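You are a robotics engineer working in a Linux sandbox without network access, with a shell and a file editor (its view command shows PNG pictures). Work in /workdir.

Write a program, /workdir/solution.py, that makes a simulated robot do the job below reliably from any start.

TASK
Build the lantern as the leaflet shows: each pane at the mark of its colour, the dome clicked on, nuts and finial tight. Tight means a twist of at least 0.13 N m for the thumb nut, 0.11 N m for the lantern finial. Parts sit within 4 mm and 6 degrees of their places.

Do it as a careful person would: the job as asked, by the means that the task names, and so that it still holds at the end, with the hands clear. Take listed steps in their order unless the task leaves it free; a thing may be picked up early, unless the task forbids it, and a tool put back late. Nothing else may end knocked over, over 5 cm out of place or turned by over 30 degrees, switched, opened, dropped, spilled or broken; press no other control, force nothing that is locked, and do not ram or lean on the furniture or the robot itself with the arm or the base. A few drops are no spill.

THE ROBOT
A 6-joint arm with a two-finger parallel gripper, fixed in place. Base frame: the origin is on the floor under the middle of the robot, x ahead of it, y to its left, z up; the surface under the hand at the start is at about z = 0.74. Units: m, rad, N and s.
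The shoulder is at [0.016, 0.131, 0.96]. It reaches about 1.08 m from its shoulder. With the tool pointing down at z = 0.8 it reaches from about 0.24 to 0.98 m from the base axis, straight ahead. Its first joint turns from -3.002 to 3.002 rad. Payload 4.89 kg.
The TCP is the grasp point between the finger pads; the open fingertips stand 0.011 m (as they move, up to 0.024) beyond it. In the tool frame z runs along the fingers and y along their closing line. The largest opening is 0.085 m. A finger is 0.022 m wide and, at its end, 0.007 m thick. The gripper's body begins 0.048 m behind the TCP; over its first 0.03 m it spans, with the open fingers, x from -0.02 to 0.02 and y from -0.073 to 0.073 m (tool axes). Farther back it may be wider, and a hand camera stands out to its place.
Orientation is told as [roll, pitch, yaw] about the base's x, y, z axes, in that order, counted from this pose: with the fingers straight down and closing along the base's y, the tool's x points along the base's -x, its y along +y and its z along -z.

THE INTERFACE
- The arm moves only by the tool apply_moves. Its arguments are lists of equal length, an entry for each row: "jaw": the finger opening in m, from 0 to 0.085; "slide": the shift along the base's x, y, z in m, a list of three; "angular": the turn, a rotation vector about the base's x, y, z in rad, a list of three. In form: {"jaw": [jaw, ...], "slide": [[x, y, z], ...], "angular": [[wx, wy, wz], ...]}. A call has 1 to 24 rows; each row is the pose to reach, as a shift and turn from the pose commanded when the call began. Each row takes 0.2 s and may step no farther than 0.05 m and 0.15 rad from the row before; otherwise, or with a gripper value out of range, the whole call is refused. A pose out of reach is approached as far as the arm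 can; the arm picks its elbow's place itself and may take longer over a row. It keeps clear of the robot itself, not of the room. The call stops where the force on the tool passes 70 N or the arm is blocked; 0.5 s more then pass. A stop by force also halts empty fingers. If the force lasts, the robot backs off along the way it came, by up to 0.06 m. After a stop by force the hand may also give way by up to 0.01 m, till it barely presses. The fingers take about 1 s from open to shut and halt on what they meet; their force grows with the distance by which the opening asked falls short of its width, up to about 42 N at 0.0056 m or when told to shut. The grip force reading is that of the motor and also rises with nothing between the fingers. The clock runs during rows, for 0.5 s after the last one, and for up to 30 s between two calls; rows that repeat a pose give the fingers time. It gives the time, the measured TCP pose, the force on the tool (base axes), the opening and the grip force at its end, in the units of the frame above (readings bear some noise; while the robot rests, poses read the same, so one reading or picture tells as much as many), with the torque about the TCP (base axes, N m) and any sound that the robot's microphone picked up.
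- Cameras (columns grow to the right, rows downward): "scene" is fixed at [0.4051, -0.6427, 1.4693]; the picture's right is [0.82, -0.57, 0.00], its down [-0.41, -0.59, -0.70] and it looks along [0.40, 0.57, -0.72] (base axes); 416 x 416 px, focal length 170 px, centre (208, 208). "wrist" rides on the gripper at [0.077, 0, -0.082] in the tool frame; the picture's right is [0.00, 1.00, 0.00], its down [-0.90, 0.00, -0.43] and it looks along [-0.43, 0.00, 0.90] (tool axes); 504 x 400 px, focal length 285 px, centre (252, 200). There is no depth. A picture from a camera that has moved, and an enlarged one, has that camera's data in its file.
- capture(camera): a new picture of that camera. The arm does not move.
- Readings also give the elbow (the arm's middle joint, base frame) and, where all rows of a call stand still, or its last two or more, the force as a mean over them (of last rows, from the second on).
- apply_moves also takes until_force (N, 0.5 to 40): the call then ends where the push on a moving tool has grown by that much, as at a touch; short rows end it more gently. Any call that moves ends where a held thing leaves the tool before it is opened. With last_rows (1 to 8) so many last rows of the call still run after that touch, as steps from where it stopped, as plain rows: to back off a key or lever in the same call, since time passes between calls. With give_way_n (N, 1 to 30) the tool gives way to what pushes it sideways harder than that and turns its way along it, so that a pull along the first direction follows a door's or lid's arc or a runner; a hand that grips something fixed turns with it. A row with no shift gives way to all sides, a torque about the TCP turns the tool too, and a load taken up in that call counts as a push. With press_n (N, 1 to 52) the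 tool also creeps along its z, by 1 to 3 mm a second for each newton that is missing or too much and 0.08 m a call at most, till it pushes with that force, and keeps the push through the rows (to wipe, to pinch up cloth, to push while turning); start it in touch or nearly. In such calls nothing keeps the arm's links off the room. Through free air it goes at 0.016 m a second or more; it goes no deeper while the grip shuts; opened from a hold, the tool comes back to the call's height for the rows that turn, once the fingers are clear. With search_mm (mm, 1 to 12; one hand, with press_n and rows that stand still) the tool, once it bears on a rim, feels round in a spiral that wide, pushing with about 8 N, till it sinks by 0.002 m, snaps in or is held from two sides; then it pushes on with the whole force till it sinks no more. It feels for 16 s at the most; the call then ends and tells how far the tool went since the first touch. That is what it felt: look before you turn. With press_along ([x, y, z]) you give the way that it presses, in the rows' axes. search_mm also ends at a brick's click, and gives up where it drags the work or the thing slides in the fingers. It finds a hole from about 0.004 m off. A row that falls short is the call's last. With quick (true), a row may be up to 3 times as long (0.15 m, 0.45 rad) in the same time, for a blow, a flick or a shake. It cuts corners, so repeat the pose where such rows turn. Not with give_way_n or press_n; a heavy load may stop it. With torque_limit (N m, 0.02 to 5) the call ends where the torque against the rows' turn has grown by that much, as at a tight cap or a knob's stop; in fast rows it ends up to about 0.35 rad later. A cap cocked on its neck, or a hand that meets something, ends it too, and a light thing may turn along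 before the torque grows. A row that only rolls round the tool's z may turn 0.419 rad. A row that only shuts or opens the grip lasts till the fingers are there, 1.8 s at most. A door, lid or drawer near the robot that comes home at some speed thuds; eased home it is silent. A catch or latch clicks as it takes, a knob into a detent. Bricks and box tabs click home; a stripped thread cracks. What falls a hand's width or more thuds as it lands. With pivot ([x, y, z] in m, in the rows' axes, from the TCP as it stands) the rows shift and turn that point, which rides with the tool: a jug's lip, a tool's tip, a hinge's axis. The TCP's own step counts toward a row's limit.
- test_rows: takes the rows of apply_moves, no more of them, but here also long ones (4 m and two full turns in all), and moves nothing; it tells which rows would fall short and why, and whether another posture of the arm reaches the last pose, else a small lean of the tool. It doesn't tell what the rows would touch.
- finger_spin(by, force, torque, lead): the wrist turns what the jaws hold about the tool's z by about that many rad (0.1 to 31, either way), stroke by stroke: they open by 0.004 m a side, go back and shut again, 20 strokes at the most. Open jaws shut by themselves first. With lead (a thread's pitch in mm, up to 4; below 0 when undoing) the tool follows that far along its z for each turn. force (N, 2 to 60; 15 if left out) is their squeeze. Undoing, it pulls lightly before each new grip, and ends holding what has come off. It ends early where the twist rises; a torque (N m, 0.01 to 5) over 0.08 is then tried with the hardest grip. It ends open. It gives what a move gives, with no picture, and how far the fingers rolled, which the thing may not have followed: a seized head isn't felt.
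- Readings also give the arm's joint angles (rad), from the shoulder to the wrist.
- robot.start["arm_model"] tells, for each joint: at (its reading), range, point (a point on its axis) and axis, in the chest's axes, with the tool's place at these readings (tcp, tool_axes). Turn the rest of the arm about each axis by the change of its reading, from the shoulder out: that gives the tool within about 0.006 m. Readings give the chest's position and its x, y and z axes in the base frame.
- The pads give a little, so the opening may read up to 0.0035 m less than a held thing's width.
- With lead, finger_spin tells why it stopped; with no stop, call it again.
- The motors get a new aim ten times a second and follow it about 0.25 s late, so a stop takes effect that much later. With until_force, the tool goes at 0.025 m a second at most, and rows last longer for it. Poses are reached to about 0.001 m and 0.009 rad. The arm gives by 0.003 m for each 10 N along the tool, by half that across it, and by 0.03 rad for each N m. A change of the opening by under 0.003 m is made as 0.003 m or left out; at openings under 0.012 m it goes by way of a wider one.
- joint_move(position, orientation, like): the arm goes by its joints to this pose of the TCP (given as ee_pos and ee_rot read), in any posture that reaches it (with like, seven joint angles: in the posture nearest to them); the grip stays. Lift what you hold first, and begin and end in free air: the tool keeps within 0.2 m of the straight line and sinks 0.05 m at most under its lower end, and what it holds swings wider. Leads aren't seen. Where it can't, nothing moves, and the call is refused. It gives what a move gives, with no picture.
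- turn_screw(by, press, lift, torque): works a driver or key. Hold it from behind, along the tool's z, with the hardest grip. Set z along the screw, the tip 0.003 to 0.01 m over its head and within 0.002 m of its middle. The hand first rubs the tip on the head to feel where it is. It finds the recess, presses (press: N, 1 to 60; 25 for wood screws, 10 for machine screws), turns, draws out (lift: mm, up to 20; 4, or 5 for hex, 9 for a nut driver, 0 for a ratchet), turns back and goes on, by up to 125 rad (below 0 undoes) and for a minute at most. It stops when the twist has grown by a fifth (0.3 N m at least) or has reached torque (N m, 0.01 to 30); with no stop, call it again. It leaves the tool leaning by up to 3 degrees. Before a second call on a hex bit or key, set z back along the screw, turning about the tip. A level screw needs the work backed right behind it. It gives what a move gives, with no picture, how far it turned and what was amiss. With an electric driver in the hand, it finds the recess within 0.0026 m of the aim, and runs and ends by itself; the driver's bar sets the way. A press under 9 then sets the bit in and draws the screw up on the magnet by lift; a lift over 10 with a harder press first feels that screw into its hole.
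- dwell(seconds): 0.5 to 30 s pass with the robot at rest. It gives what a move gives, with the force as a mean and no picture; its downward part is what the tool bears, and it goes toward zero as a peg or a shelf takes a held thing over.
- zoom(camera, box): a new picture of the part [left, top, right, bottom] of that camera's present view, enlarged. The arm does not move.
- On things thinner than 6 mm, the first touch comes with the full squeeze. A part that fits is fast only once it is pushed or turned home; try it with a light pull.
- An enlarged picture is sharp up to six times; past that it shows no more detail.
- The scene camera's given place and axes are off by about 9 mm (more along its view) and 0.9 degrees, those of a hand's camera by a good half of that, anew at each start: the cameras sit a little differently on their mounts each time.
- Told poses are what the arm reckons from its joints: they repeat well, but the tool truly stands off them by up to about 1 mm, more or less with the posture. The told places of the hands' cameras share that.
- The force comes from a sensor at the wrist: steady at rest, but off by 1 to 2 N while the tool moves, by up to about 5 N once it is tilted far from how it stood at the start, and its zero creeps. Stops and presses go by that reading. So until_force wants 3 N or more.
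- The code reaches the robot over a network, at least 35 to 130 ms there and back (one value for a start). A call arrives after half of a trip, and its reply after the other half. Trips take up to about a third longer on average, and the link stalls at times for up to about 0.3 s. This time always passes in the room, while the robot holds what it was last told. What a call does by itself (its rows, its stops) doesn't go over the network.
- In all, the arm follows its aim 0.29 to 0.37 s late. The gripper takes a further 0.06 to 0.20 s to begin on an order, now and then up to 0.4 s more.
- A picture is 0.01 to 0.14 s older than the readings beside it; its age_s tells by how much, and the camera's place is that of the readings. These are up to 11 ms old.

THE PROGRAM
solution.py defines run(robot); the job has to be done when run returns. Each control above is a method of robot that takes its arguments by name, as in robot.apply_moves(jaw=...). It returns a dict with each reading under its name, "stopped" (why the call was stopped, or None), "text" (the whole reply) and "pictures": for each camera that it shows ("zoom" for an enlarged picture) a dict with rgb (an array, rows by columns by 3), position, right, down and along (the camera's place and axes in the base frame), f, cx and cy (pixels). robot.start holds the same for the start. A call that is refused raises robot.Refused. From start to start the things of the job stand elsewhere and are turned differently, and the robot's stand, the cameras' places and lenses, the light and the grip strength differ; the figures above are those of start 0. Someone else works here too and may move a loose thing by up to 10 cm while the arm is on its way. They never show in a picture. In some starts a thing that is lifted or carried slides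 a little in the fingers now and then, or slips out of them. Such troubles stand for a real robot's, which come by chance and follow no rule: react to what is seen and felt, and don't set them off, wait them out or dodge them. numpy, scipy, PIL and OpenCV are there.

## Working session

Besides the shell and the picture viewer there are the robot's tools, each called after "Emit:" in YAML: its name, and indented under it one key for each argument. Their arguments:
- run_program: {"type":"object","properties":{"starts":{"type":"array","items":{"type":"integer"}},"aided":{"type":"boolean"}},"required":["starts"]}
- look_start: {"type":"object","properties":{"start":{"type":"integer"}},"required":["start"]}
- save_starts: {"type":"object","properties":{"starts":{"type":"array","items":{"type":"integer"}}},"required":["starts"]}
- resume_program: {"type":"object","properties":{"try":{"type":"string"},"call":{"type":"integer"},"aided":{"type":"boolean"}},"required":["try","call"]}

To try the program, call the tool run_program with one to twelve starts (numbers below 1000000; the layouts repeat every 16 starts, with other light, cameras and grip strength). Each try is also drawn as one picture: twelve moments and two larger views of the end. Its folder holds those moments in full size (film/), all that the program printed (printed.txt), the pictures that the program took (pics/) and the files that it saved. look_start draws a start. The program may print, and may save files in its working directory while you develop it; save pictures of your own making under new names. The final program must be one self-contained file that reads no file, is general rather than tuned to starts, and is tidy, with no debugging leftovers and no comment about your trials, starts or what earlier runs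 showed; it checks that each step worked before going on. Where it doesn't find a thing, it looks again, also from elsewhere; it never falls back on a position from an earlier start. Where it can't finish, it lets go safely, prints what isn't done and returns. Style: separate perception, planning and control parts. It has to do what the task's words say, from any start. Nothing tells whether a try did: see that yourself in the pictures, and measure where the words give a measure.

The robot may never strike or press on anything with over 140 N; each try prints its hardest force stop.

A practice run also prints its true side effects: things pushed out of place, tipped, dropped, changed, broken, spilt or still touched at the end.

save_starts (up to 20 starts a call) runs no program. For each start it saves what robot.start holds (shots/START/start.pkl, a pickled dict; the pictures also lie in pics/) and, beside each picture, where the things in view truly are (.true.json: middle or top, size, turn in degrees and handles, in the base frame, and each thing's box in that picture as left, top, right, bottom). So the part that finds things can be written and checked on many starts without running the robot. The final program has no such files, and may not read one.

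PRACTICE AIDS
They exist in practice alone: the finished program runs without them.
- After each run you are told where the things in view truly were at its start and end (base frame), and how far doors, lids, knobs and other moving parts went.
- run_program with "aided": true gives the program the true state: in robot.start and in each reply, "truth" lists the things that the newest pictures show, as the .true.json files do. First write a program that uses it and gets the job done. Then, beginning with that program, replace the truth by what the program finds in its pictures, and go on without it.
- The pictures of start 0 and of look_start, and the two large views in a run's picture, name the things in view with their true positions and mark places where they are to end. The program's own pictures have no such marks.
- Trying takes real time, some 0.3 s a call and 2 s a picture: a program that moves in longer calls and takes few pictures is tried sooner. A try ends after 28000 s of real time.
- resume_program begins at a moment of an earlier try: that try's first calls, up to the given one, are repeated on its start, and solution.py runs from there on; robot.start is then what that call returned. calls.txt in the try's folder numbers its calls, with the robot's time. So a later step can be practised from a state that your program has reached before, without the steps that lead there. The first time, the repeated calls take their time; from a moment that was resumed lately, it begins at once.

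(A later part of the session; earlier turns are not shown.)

View /workdir/dev/m_w.png

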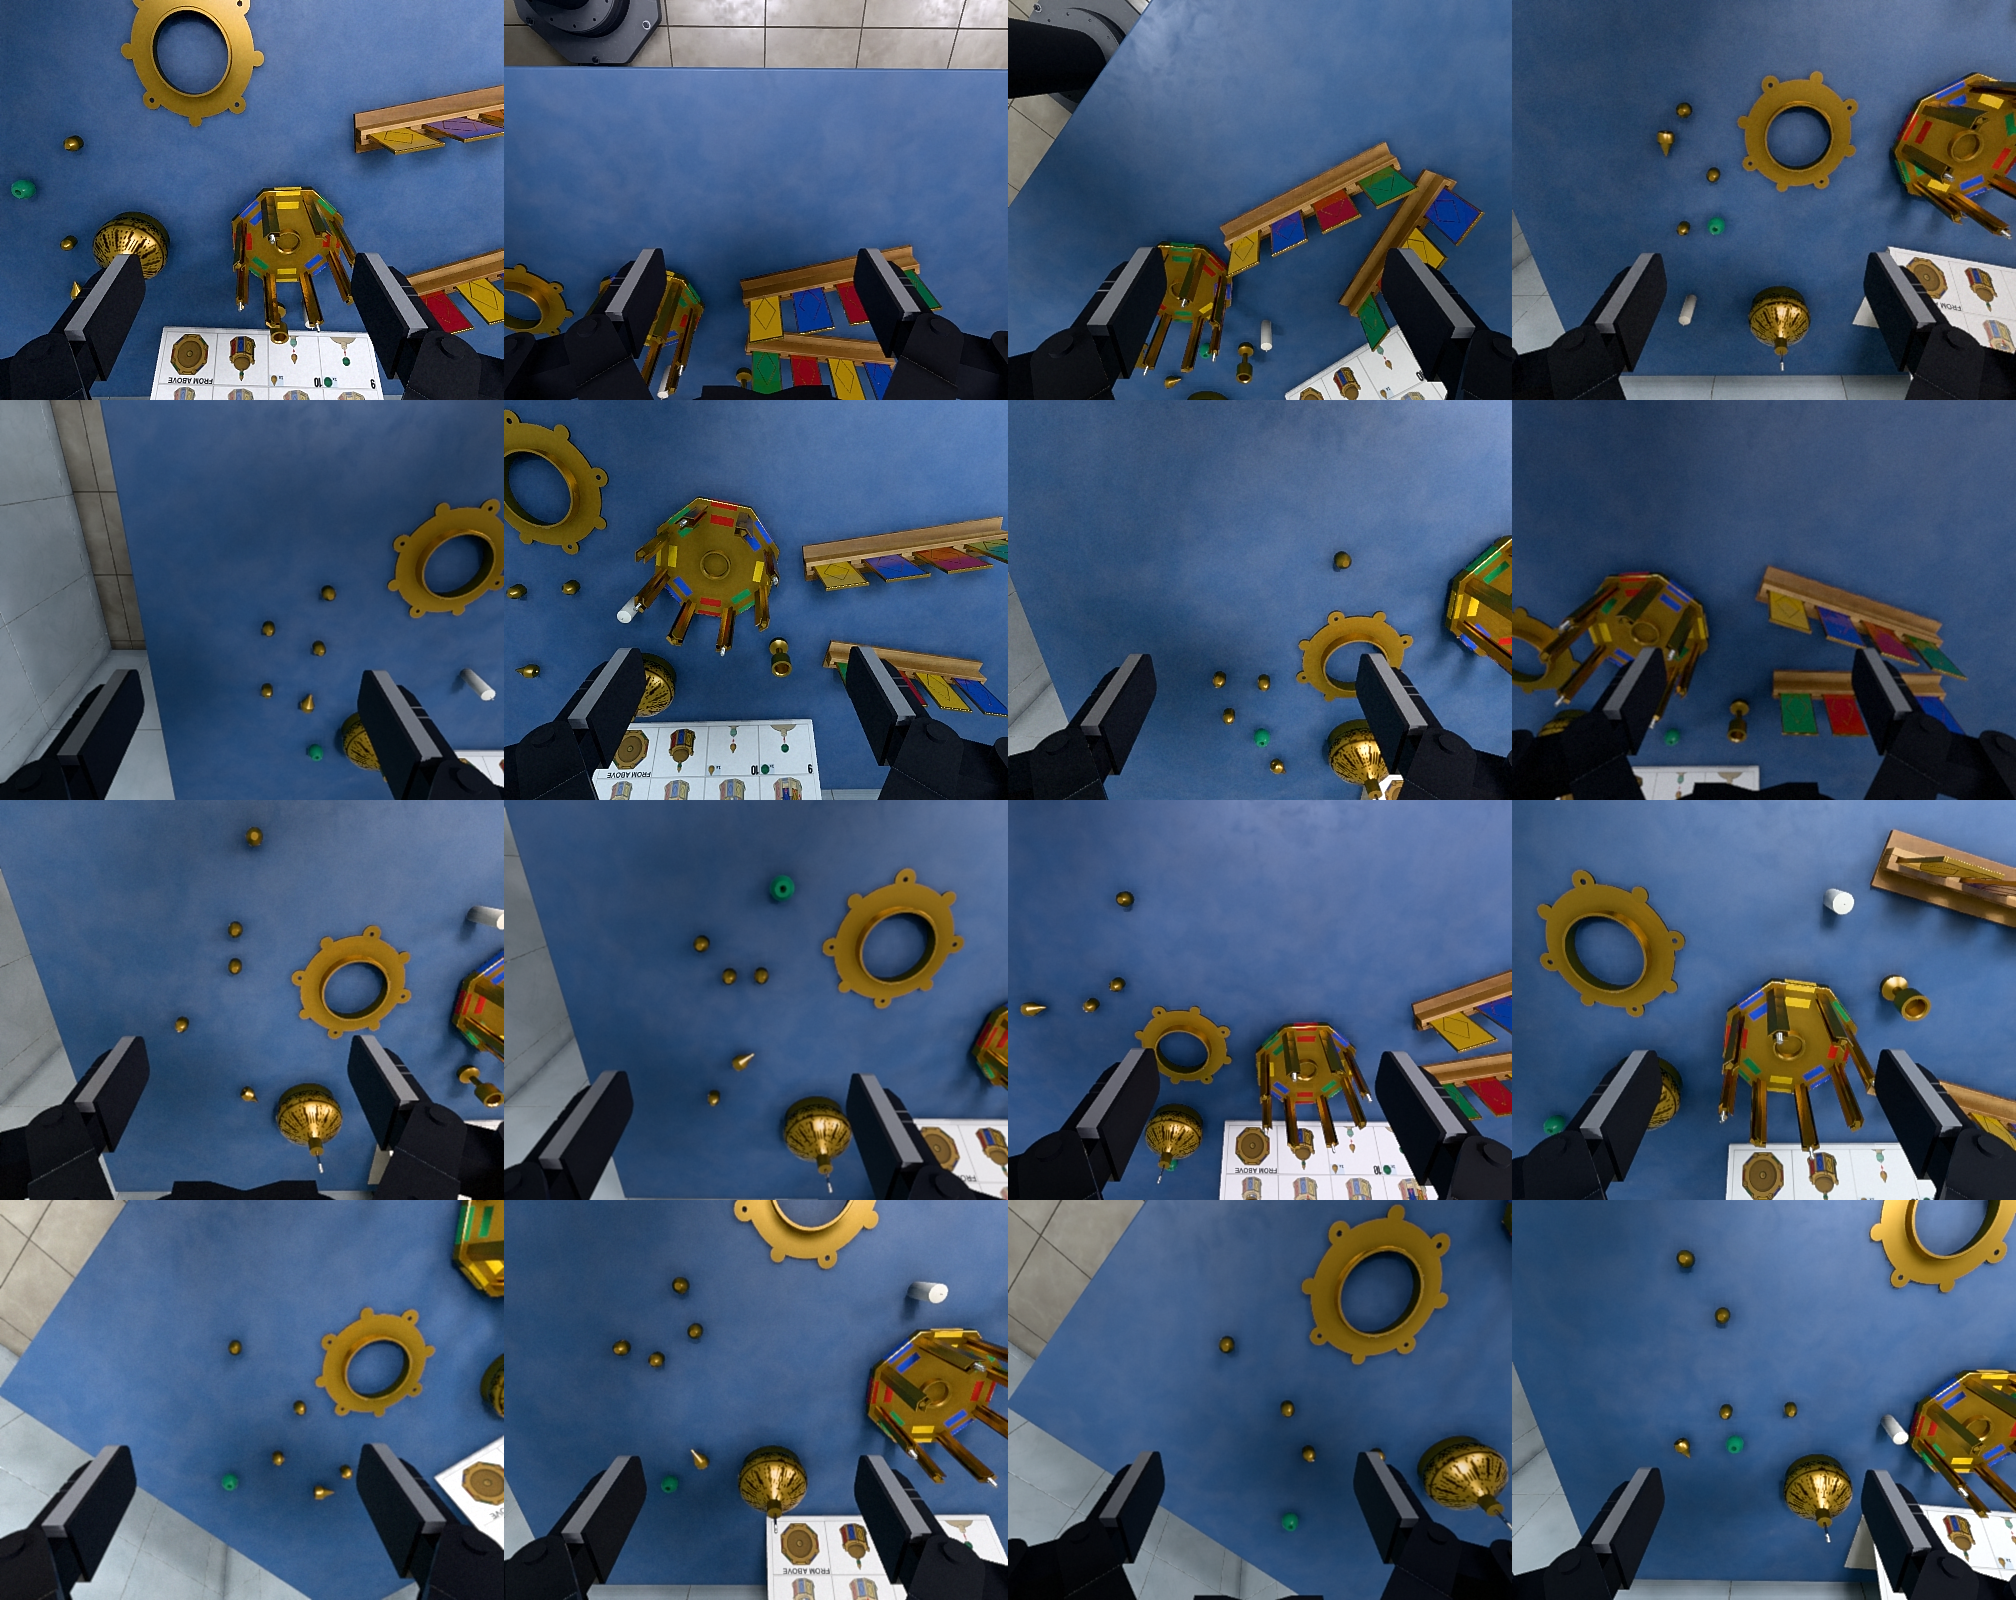

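View /workdir/dev/m_s.png

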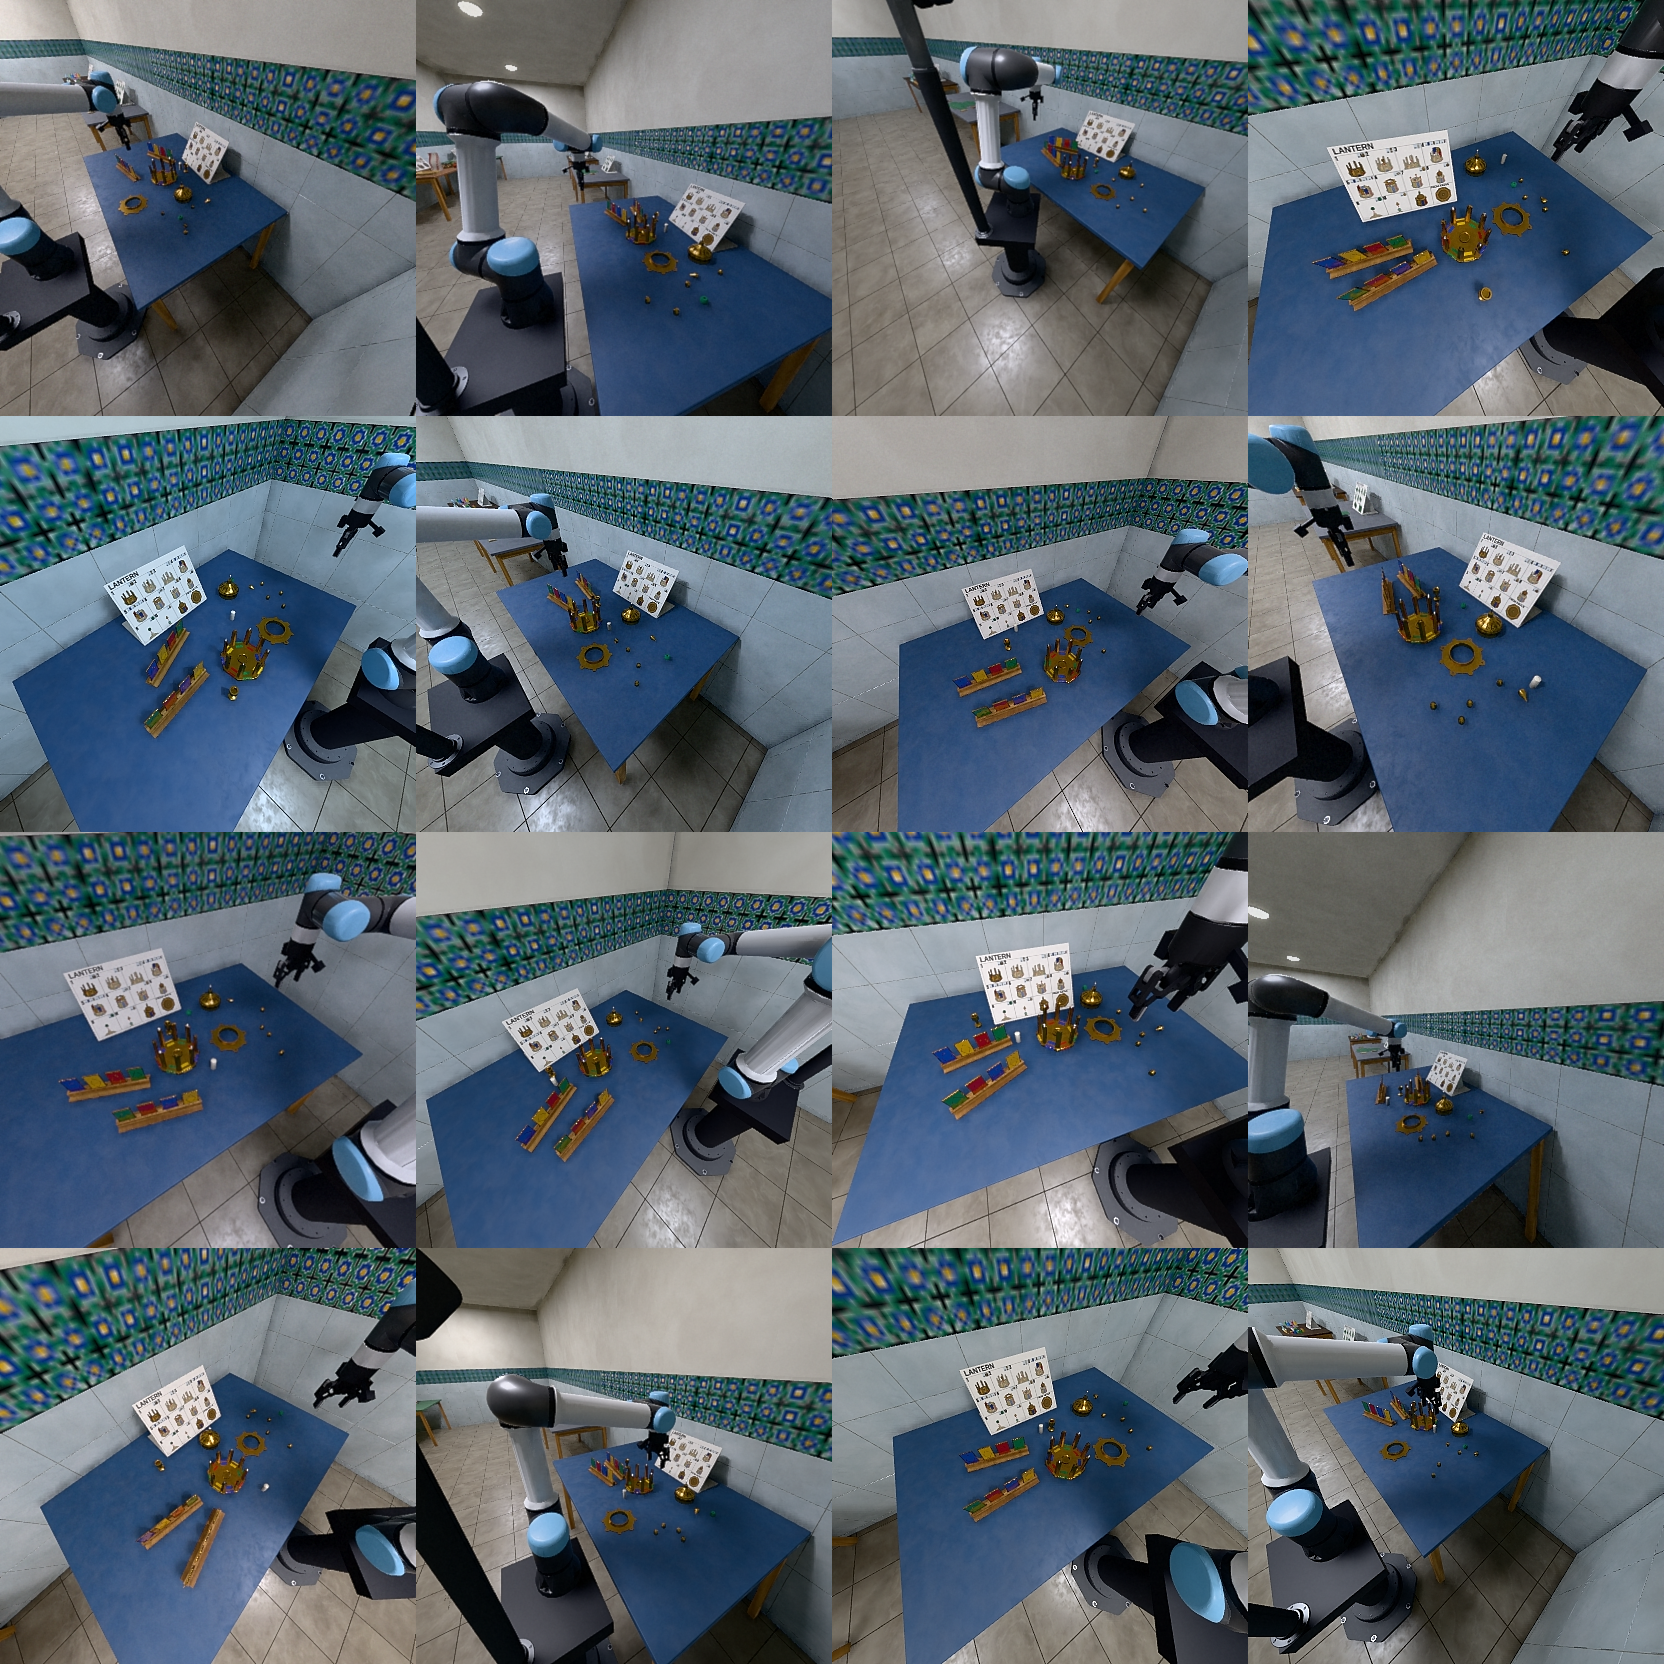

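```bash
cd /workdir; cat > dev/base0.py <<'E'
import numpy as np, cv2, pickle, os, sys, time
from scipy.spatial.transform import Rotation as Rot
R0=np.diag([-1.,1,-1])
def ori(yaw=0,pitch=0,roll=0): return Rot.from_euler('xyz',[roll,pitch,yaw]).as_matrix()@R0
class Arm:
    def __init__(s,robot):
        s.r=robot; s.last=robot.start; s.jaw=0.085; s.n=0
    @property
    def p(s): return np.array(s.last['ee_pos'])
    @property
    def R(s): return Rot.from_euler('xyz',s.last['ee_rot']).as_matrix()@R0
    def go(s,p=None,R=None,jaw=None,step=0.045,**kw):
        p=s.p if p is None else np.array(p,float); R=s.R if R is None else R
        if jaw is not None: s.jaw=jaw
        while True:
            d=p-s.p; w=Rot.from_matrix(R@s.R.T).as_rotvec()
            n=max(1,int(np.ceil(max(np.linalg.norm(d)/step,np.linalg.norm(w)/0.14))))
            m=min(n,24)
            s.last=s.r.apply_moves(jaw=[s.jaw]*m,slide=[(d*(i+1)/n).tolist() for i in range(m)],angular=[(w*(i+1)/n).tolist() for i in range(m)],**kw)
            if m==n or s.last['stopped']: return s.last
    def snap(s,name,box=None,cam='wrist'):
        r=s.r.capture(camera=cam) if box is None else s.r.zoom(camera=cam,box=box)
        pic=r['pictures'][cam if box is None else 'zoom']
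        cv2.imwrite(f'x_{name}.png',pic['rgb'][:,:,::-1])
        pickle.dump((pic,s.last.get('ee_pos'),s.last.get('ee_rot'),r.get('truth')),open(f'x_{name}.pkl','wb'))
        return pic,r
E
cat dev/base0.py > solution.py; cat >> solution.py <<'E'
def run(robot):
    print(os.getcwd(), os.listdir('.'), os.path.exists('/workdir/dev'))
    a=Arm(robot)
    print(robot.start.get('truth'))
    pic,r=a.snap('leaf_scene',[75,120,225,230],'scene')
    print(r['text'],pic['rgb'].shape,{k:v for k,v in pic.items() if k!='rgb'})
    print(r.keys())
    r=a.go([0.72,0.33,1.05],ori(np.pi*0.9))
    print(r['text'],r.keys(),r['pictures'].keys())
    pic,r=a.snap('leaf1')
    print(r.get('truth'))
    pic,r=a.snap('leaf2',[100,0,400,240])
    print(r['text'],pic['rgb'].shape,{k:v for k,v in pic.items() if k!='rgb'})
E
```

```text
(no output)
```

Emit:
run_program:
  starts: [3]
  aided: true

```text
start 3: the program ran to its end; ended at 5 s after 4 calls; force stops 0; side effects: none; picture: runs/003_start3/film.png
truly, at the start (base frame, m): lantern cage middle [0.589, 0.354, 0.807], turned -108.0 degrees; lantern pane middle [0.569, 0.74, 0.798], turned 2.0 degrees; lantern pane middle [0.572, 0.668, 0.798], turned 2.0 degrees; lantern pane middle [0.574, 0.596, 0.798], turned 2.0 degrees; lantern pane middle [0.577, 0.524, 0.798], turned 2.0 degrees; lantern pane middle [0.699, 0.796, 0.798], turned -8.0 degrees; lantern pane middle [0.688, 0.725, 0.798], turned -8.0 degrees; lantern pane middle [0.678, 0.654, 0.798], turned -8.0 degrees; lantern pane middle [0.667, 0.582, 0.798], turned -8.0 degrees; candle holder middle [0.388, 0.395, 0.774], turned -170.0 degrees; short candle middle [0.892, -0.072, 0.769], turned -35.0 degrees; lantern crown middle [0.578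, 0.12, 0.75], turned -83.0 degrees; lantern bead middle [0.723, -0.009, 0.752], turned 133.0 degrees; thumb nut middle [0.54, -0.041, 0.751], turned -102.0 degrees; thumb nut middle [0.359, 0.037, 0.751], turned -159.0 degrees; thumb nut middle [0.635, -0.007, 0.751], turned 168.0 degrees
truly, at the end (base frame, m): lantern cage middle [0.589, 0.354, 0.807], turned -108.0 degrees; lantern pane middle [0.569, 0.74, 0.798], turned 2.0 degrees; lantern pane middle [0.572, 0.668, 0.798], turned 2.0 degrees; lantern pane middle [0.574, 0.596, 0.798], turned 2.0 degrees; lantern pane middle [0.577, 0.524, 0.798], turned 2.0 degrees; lantern pane middle [0.699, 0.796, 0.798], turned -8.0 degrees; lantern pane middle [0.688, 0.725, 0.798], turned -8.0 degrees; lantern pane middle [0.678, 0.654, 0.798], turned -8.0 degrees; lantern pane middle [0.667, 0.582, 0.798], turned -8.0 degrees; candle holder middle [0.388, 0.395, 0.774], turned -170.0 degrees; short candle middle [0.892, -0.072, 0.769], turned -35.0 degrees; lantern crown middle [0.578, 0.12, 0.75], turned -83.0 degrees; thumb nut middle [0.359, 0.037, 0.751], turned -159.0 degrees; lantern dome middle [0.917, 0.098, 0.804], turned 165.0 degrees; lantern finial middle [0.587, -0.072, 0.752], turned -26.0 degrees; leaflet middle [0.908, 0.474, 0.873], turned -102.0 degrees
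77, 0.177, 0.135], 'yaw': -108.0, 'tilt': 0, 'foot_top_z': [0.74, 0.875]}, {'name': 'lantern pane', 'centre': [0.569, 0.74, 0.798], 'size': [0.004, 0.052, 0.1], 'yaw': 2.0, 'tilt': 0, 'foot_top_z': [0.748, 0.848]}, {'name': 'lantern pane', 'centre': [0.572, 0.668, 0.798], 'size': [0.004, 0.052, 0.1], 'yaw': 2.0, 'tilt': 0, 'foot_top_z': [0.748, 0.848]}, {'name': 'lantern pane', 'centre': [0.574, 0.596, 0.798], 'size': [0.004, 0.052, 0.1], 'yaw': 2.0, 'tilt': 0, 'foot_top_z': [0.748, 0.848]}, {'name': 'lantern pane', 'centre': [0.577, 0.524, 0.798], 'size': [0.004, 0.052, 0.1], 'yaw': 2.0, 'tilt': 0, 'foot_top_z': [0.748, 0.848]}, {'name': 'lantern pane', 'centre': [0.699, 0.796, 0.798], 'size': [0.004, 0.052, 0.1], 'yaw': -8.0, 'tilt': 0, 'foot_top_z': [0.748, 0.848]}, {'name': 'lantern pane', 'centre': [0.688, 0.725, 0.798], 'size': [0.004, 0.052, 0.1], 'yaw': -8.0, 'tilt': 0, 'foot_top_z': [0.748, 0.848]}, {'name': 'lantern pane', 'centre': [0.678, 0.654, 0.798], 'size': [0.004, 0.052, 0.1], 'yaw': -8.0, 'tilt': 0, 'foot_top_z': [0.748, 0.848]}, {'name': 'lantern pane', 'centre': [0.667, 0.582, 0.798], 'size': [0.004, 0.052, 0.1], 'yaw': -8.0, 'tilt': 0, 'foot_top_z': [0.748, 0.848]}, {'name': 'candle holder', 'centre': [0.388, 0.395, 0.774], 'size': [0.033, 0.033, 0.068], 'yaw': -170.0, 'tilt': 0, 'foot_top_z': [0.74, 0.808]}, {'name': 'short candle', 'centre': [0.892, -0.072, 0.769], 'size': [0.02, 0.02, 0.058], 'yaw': -35.0, 'tilt': 0, 'foot_top_z': [0.74, 0.798]}, {'name': 'lantern crown', 'centre': [0.578, 0.12, 0.75], 'size': [0.174, 0.174, 0.02], 'yaw': -83.0, 'tilt': 0, 'foot_top_z': [0.74, 0.76]}, {'name': 'thumb nut', 'centre': [0.359, 0.037, 0.751], 'size': [0.02, 0.02, 0.023], 'yaw': -159.0, 'tilt': 0, 'foot_top_z': [0.74, 0.763]}, {'name': 'lantern dome',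 'centre': [0.917, 0.098, 0.804], 'size': [0.118, 0.118, 0.129], 'yaw': 165.0, 'tilt': 0, 'foot_top_z': [0.74, 0.869]}, {'name': 'lantern finial', 'centre': [0.587, -0.072, 0.752], 'size': [0.024, 0.024, 0.036], 'yaw': -26.0, 'tilt': 90, 'foot_top_z': [0.74, 0.764]}, {'name': 'leaflet', 'centre': [0.908, 0.474, 0.873], 'size': [0.42, 0.193, 0.265], 'yaw': -102.0, 'tilt': 0, 'foot_top_z': [0.74, 1.005]}]
1.67 times; it has an f, cx and cy of its own (400, 504, 3) {'position': array([0.7935, 0.307 , 1.1311]), 'right': array([-0.3097, -0.9509,  0.0013]), 'down': array([-0.8572,  0.2798,  0.4323]), 'along': array([-0.4114,  0.1328, -0.9017]), 'f': 474.4, 'cx': 255.3, 'cy': 333.3, 'age_s': 0.05}
```

```bash
cd /workdir; ls -R runs/003_start3; cut -c1-600 runs/003_start3/printed.txt | grep -v "^\[{"; cat runs/003_start3/calls.txt
```

```text
runs/003_start3:
calls.txt
film
film.png
pics
printed.txt
solution.py
x_leaf1.pkl
x_leaf1.png
x_leaf2.pkl
x_leaf2.png
x_leaf_scene.pkl
x_leaf_scene.png

runs/003_start3/film:
00_0s.png
01_0s.png
02_0s.png
03_5s.png
04_5s.png
05_5s.png
06_5s.png
07_5s.png
08_5s.png
09_5s.png
10_5s.png
11_5s.png

runs/003_start3/pics:
000_scene.json
000_scene.png
000_wrist.json
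000_wrist.png
001_zoom.json
001_zoom.png
003_wrist.json
003_wrist.png
005_zoom.json
005_zoom.png
/workdir/runs/003_start3 ['.link', 'solution.py', 'printed.txt', 'pics'] True
2.77 times; it has an f, cx and cy of its own (416, 416, 3) {'position': array([0.4086, 0.4954, 1.3036]), 'right': array([-0.4723, -0.8815,  0.    ]), 'down': array([-0.7386,  0.3957, -0.5458]), 'along': array([ 0.4811, -0.2578, -0.8379]), 'f': 424.5, 'cx': 368.9, 'cy': 299.5, 'age_s': 0.098}
dict_keys(['stopped', 'text', '2.77 times; it has an f, cx and cy of its own', 'truth', 'pictures'])
time_s: 5.0
ee_pos: [0.7205, 0.3302, 1.0503]
ee_rot: [0.0, 0.0, 2.829]
ft_force: [-0.2, -0.4, -0.6]
ft_torque: [0.05, -0.05, 0.0]
width: 0.0851
gripper_force: 0.1
joint angles: [0.281, 0.585, 0.0, 1.04, 1.625, 1.571, -2.546]
elbow: [0.2841, 0.072, 1.314]
joints allow a turn about the tool's z of: [5.585, -0.524]
chest position: [-0.0, 0.0001, 0.9601]
chest axes: [[1.0, 0.0, -0.0001], [0.0, 1.0, -0.0001], [0.0001, 0.0001, 1.0]] dict_keys(['stopped', 'text', 'time_s', 'ee_pos', 'ee_rot', 'ft_force', 'ft_torque', 'width', 'gripper_force', 'joint angles', 'elbow', "joints allow a turn about the tool's z of", 'chest position', 'chest axes', 'truth', 'pictures']) dict_keys([])
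1.67 times; it has an f, cx and cy of its own (400, 504, 3) {'position': array([0.7935, 0.307 , 1.1311]), 'right': array([-0.3097, -0.9509,  0.0013]), 'down': array([-0.8572,  0.2798,  0.4323]), 'along': array([-0.4114,  0.1328, -0.9017]), 'f': 474.4, 'cx': 255.3, 'cy': 333.3, 'age_s': 0.05}
1 0.0 s zoom
2 5.0 s apply_moves
3 5.0 s capture
4 5.1 s zoom
```

```bash
cd /workdir/runs/003_start3; python3 -c "
import cv2,numpy as np
a=cv2.imread('x_leaf_scene.png');b=cv2.imread('x_leaf1.png')
a=cv2.resize(a,(800,800),interpolation=cv2.INTER_CUBIC);b=cv2.resize(b,(1008,800),interpolation=cv2.INTER_CUBIC)
cv2.imwrite('/workdir/dev/v.png',np.hstack([a,b]))"
```

```text
(no output)
```

View /workdir/dev/v.png

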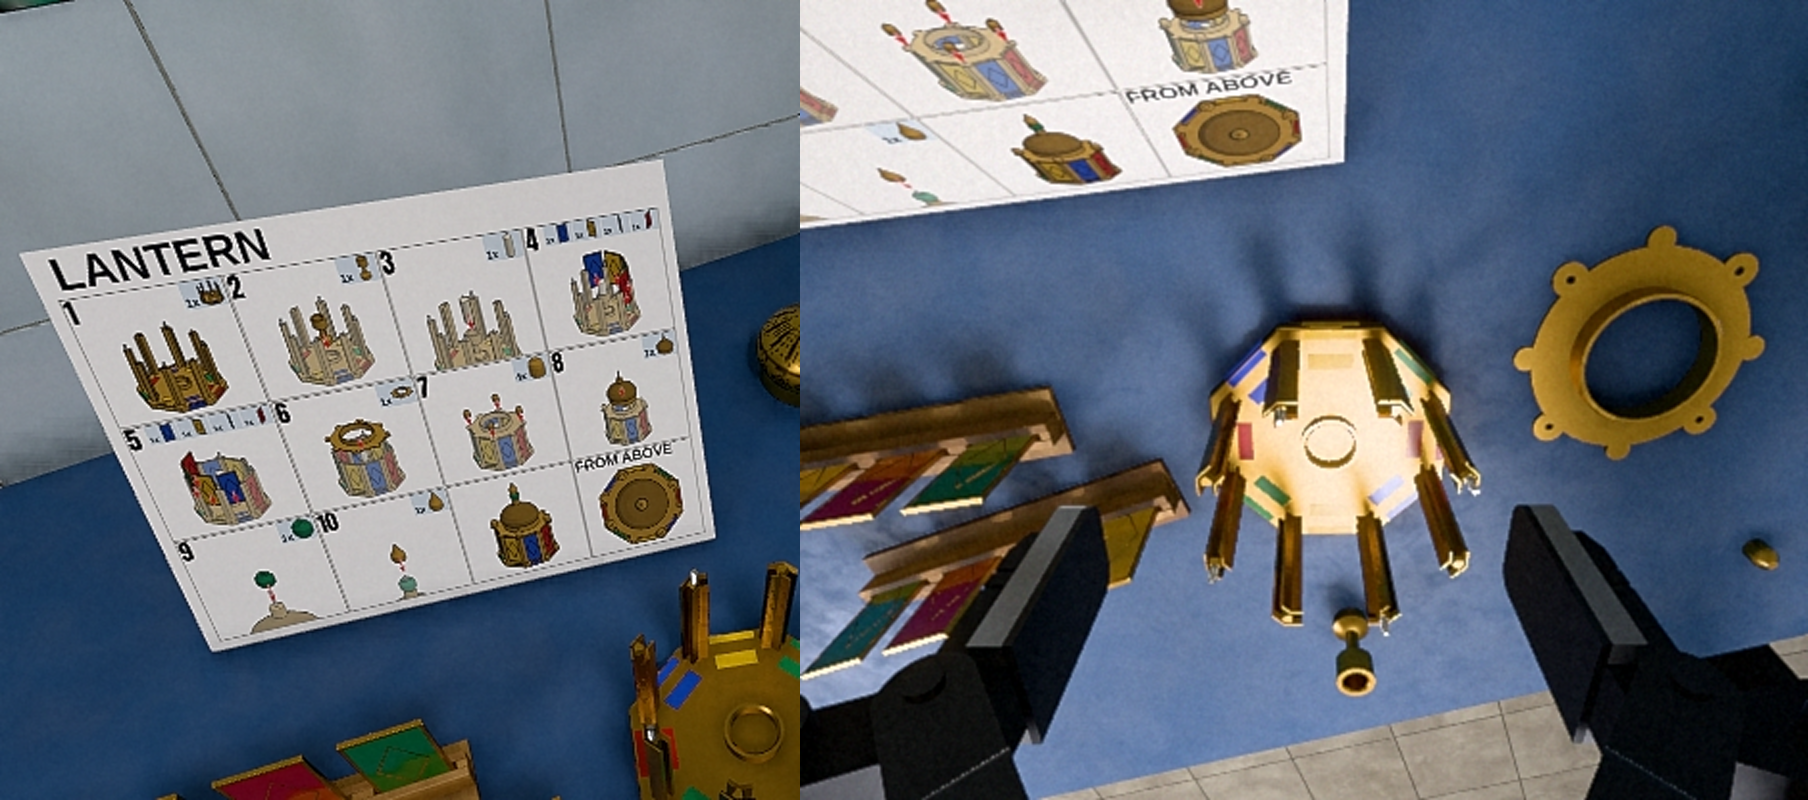

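```bash
cd /workdir; cat >> dev/base0.py <<'E'
    def cam(s):
        pic=s.r.start['pictures']['wrist']; R=Rot.from_euler('xyz',s.r.start['ee_rot']).as_matrix()@R0
        C=np.stack([pic['right'],pic['down'],pic['along']],1)
        return R.T@(pic['position']-np.array(s.r.start['ee_pos'])), R.T@C
    def look(s,name,target,dist,yaw,pitch,half,off=-0.25):
        # put target on the ray 'off' above the centre
        t,C=s.cam(); R=Rot.from_euler('z',yaw).as_matrix()@ori(0,pitch)
        ray=R@C@np.array([0,off,1.]); ray/=np.linalg.norm(ray)
        p=np.array(target)-ray*dist-R@t
        top=max(s.p[2],p[2],1.0)
        s.go([s.p[0],s.p[1],top]); s.go([p[0],p[1],top],R); s.go(p,R)
        return s.zat(name,target,half)
    def zat(s,name,target,half):
        t,C=s.cam(); q=(s.R@C).T@(np.array(target)-s.p-s.R@t); f=284.7
        u,v=252+f*q[0]/q[2],200+f*q[1]/q[2]; h=half*f/q[2]
        box=[int(max(0,u-h*1.26)),int(max(0,v-h)),int(min(504,u+h*1.26)),int(min(400,v+h))]
        print(name,box,s.p,s.last['stopped'])
        return s.snap(name,box)
E
cat dev/base0.py > solution.py; cat >> solution.py <<'E'
def run(robot):
    a=Arm(robot)
    print(a.cam())
    # leaflet panels
    c=np.array([0.908,0.474,0.873]); yl=np.radians(-12)
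    side=np.array([-np.sin(yl),np.cos(yl),0]); fw=np.array([np.cos(yl),np.sin(yl),0])
    up=np.array([0,0,0.85])+fw*0.52
    a.look('leafA',c,0.36,yl,-0.5,0.2,off=-0.3)
    k=0
    for i in (0.07,-0.02,-0.11):
        for j in (0.1,-0.1):
            a.zat(f'L{k}',c+up*i+side*j-fw*0.01,0.085);k+=1
    a.go([a.p[0],a.p[1],1.1])
    a.look('cage_top',[0.589,0.354,0.86],0.22,0,0.2,0.09)
    a.look('cage_side',[0.589,0.354,0.80],0.30,0.2,-0.4,0.1)
    a.zat('cage_post',[0.52,0.354,0.86],0.03)
    a.look('pane',[0.577,0.524,0.798],0.25,0.0,-0.5,0.07)
    a.look('holder',[0.388,0.395,0.774],0.22,1.0,-0.4,0.045)
    a.look('crown',[0.578,0.12,0.75],0.27,0,-0.5,0.08)
    a.look('nut',[0.54,-0.041,0.751],0.2,0,-0.7,0.025)
    a.zat('finial',[0.587,-0.072,0.752],0.03)
    a.look('bead',[0.723,-0.009,0.752],0.2,0,-0.5,0.025)
    a.look('candle',[0.892,-0.072,0.769],0.2,0,-0.5,0.04)
    a.look('dome',[0.917,0.098,0.804],0.27,0.3,-0.8,0.075)
E
```

```text
(no output)
```

Emit:
run_program:
  starts: [3]

```text
start 3: the program ran to its end; ended at 47 s after 49 calls; force stops 0; side effects: none; picture: runs/004_start3/film.png
truly, at the start (base frame, m): lantern cage middle [0.589, 0.354, 0.807], turned -108.0 degrees; lantern pane middle [0.569, 0.74, 0.798], turned 2.0 degrees; lantern pane middle [0.572, 0.668, 0.798], turned 2.0 degrees; lantern pane middle [0.574, 0.596, 0.798], turned 2.0 degrees; lantern pane middle [0.577, 0.524, 0.798], turned 2.0 degrees; lantern pane middle [0.699, 0.796, 0.798], turned -8.0 degrees; lantern pane middle [0.688, 0.725, 0.798], turned -8.0 degrees; lantern pane middle [0.678, 0.654, 0.798], turned -8.0 degrees; lantern pane middle [0.667, 0.582, 0.798], turned -8.0 degrees; candle holder middle [0.388, 0.395, 0.774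], turned -170.0 degrees; short candle middle [0.892, -0.072, 0.769], turned -35.0 degrees; lantern crown middle [0.578, 0.12, 0.75], turned -83.0 degrees; lantern bead middle [0.723, -0.009, 0.752], turned 133.0 degrees; thumb nut middle [0.54, -0.041, 0.751], turned -102.0 degrees; thumb nut middle [0.359, 0.037, 0.751], turned -159.0 degrees; thumb nut middle [0.635, -0.007, 0.751], turned 168.0 degrees
truly, at the end (base frame, m): lantern cage middle [0.589, 0.354, 0.807], turned -108.0 degrees; lantern pane middle [0.569, 0.74, 0.798], turned 2.0 degrees; lantern pane middle [0.572, 0.668, 0.798], turned 2.0 degrees; lantern pane middle [0.574, 0.596, 0.798], turned 2.0 degrees; lantern pane middle [0.577, 0.524, 0.798], turned 2.0 degrees; lantern pane middle [0.699, 0.796, 0.798], turned -8.0 degrees; lantern pane middle [0.688, 0.725, 0.798], turned -8.0 degrees; lantern pane middle [0.678, 0.654, 0.798], turned -8.0 degrees; lantern pane middle [0.667, 0.582, 0.798], turned -8.0 degrees; candle holder middle [0.388, 0.395, 0.774], turned -170.0 degrees; short candle middle [0.892, -0.072, 0.769], turned -35.0 degrees; lantern crown middle [0.578, 0.12, 0.75], turned -83.0 degrees; thumb nut middle [0.359, 0.037, 0.751], turned -159.0 degrees; lantern dome middle [0.917, 0.098, 0.804], turned 165.0 degrees; lantern finial middle [0.587, -0.072, 0.752], turned -26.0 degrees; leaflet middle [0.908, 0.474, 0.873], turned -102.0 degrees
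(array([ 0.07649905,  0.000553  , -0.0809    ]), array([[-2.39999787e-03, -9.03397993e-01, -4.28897942e-01],
       [ 9.99997200e-01, -1.90679860e-03, -1.45779823e-03],
       [ 5.00000000e-04, -4.28900000e-01,  9.03400000e-01]]))
leafA [43, 0, 460, 279] [0.7979 0.4977 1.1247] None
L0 [246, 91, 430, 238] [0.7979 0.4977 1.1247] None
L1 [74, 92, 258, 238] [0.7979 0.4977 1.1247] None
L2 [246, 18, 427, 161] [0.7979 0.4977 1.1247] None
L3 [77, 18, 258, 162] [0.7979 0.4977 1.1247] None
L4 [246, 0, 423, 88] [0.7979 0.4977 1.1247] None
L5 [80, 0, 257, 88] [0.7979 0.4977 1.1247] None
cage_top [101, 7, 404, 248] [0.6494 0.3533 0.9851] None
cage_side [128, 31, 374, 226] [0.5233 0.3409 1.0035] None
cage_post [217, 54, 324, 139] [0.5233 0.3409 1.0035] None
pane [148, 46, 354, 210] [0.5224 0.5239 0.9556] None
holder [178, 69, 328, 189] [0.3767 0.3758 0.9111] None
crown [141, 41, 361, 215] [0.5104 0.1203 0.9219] None
nut [205, 91, 297, 164] [ 0.4941 -0.0408  0.8633] None
finial [168, 129, 259, 201] [ 0.4941 -0.0408  0.8633] None
bead [205, 91, 298, 164] [ 0.7008 -0.0098  0.8708] None
candle [178, 69, 326, 187] [ 0.8697 -0.0726  0.8877] None
dome [148, 46, 354, 209] [0.8065 0.0637 0.9486] None
```

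```bash
cd /workdir; cat > dev/mont.py <<'E'
import sys,cv2,numpy as np,glob
# usage: mont.py cols scale files...
cols=int(sys.argv[1]);sc=float(sys.argv[2]);fs=sys.argv[3:]
W,H=int(504*sc),int(400*sc)
ims=[]
for f in fs:
    im=cv2.imread(f)
    k=min(W/im.shape[1],H/im.shape[0]); im=cv2.resize(im,None,fx=k,fy=k,interpolation=cv2.INTER_CUBIC if k>1 else cv2.INTER_AREA)
    o=np.zeros((H,W,3),np.uint8);o[:im.shape[0],:im.shape[1]]=im[:H,:W]
    cv2.putText(o,'/'.join(f.split('/')[-2:])[-34:-4],(3,12),0,0.4,(255,255,255),1);ims.append(o)
while len(ims)%cols: ims.append(np.zeros((H,W,3),np.uint8))
cv2.imwrite('/workdir/dev/v.png',np.vstack([np.hstack(ims[i:i+cols]) for i in range(0,len(ims),cols)]))
E
cd runs/004_start3; python3 -c "
import cv2,numpy as np
I=[cv2.imread(f'x_L{k}.png')[::-1,::-1] for k in range(4)]
I=[cv2.resize(i,(756,600),interpolation=cv2.INTER_CUBIC) for i in I]
cv2.imwrite('/workdir/dev/v2.png',np.vstack([np.hstack(I[:2]),np.hstack(I[2:])]))"
python3 /workdir/dev/mont.py 3 1.2 x_cage_top.png x_cage_side.png x_cage_post.png x_pane.png x_holder.png x_crown.png x_nut.png x_finial.png x_bead.png x_candle.png x_dome.png x_leafA.png
```

```text
(no output)
```

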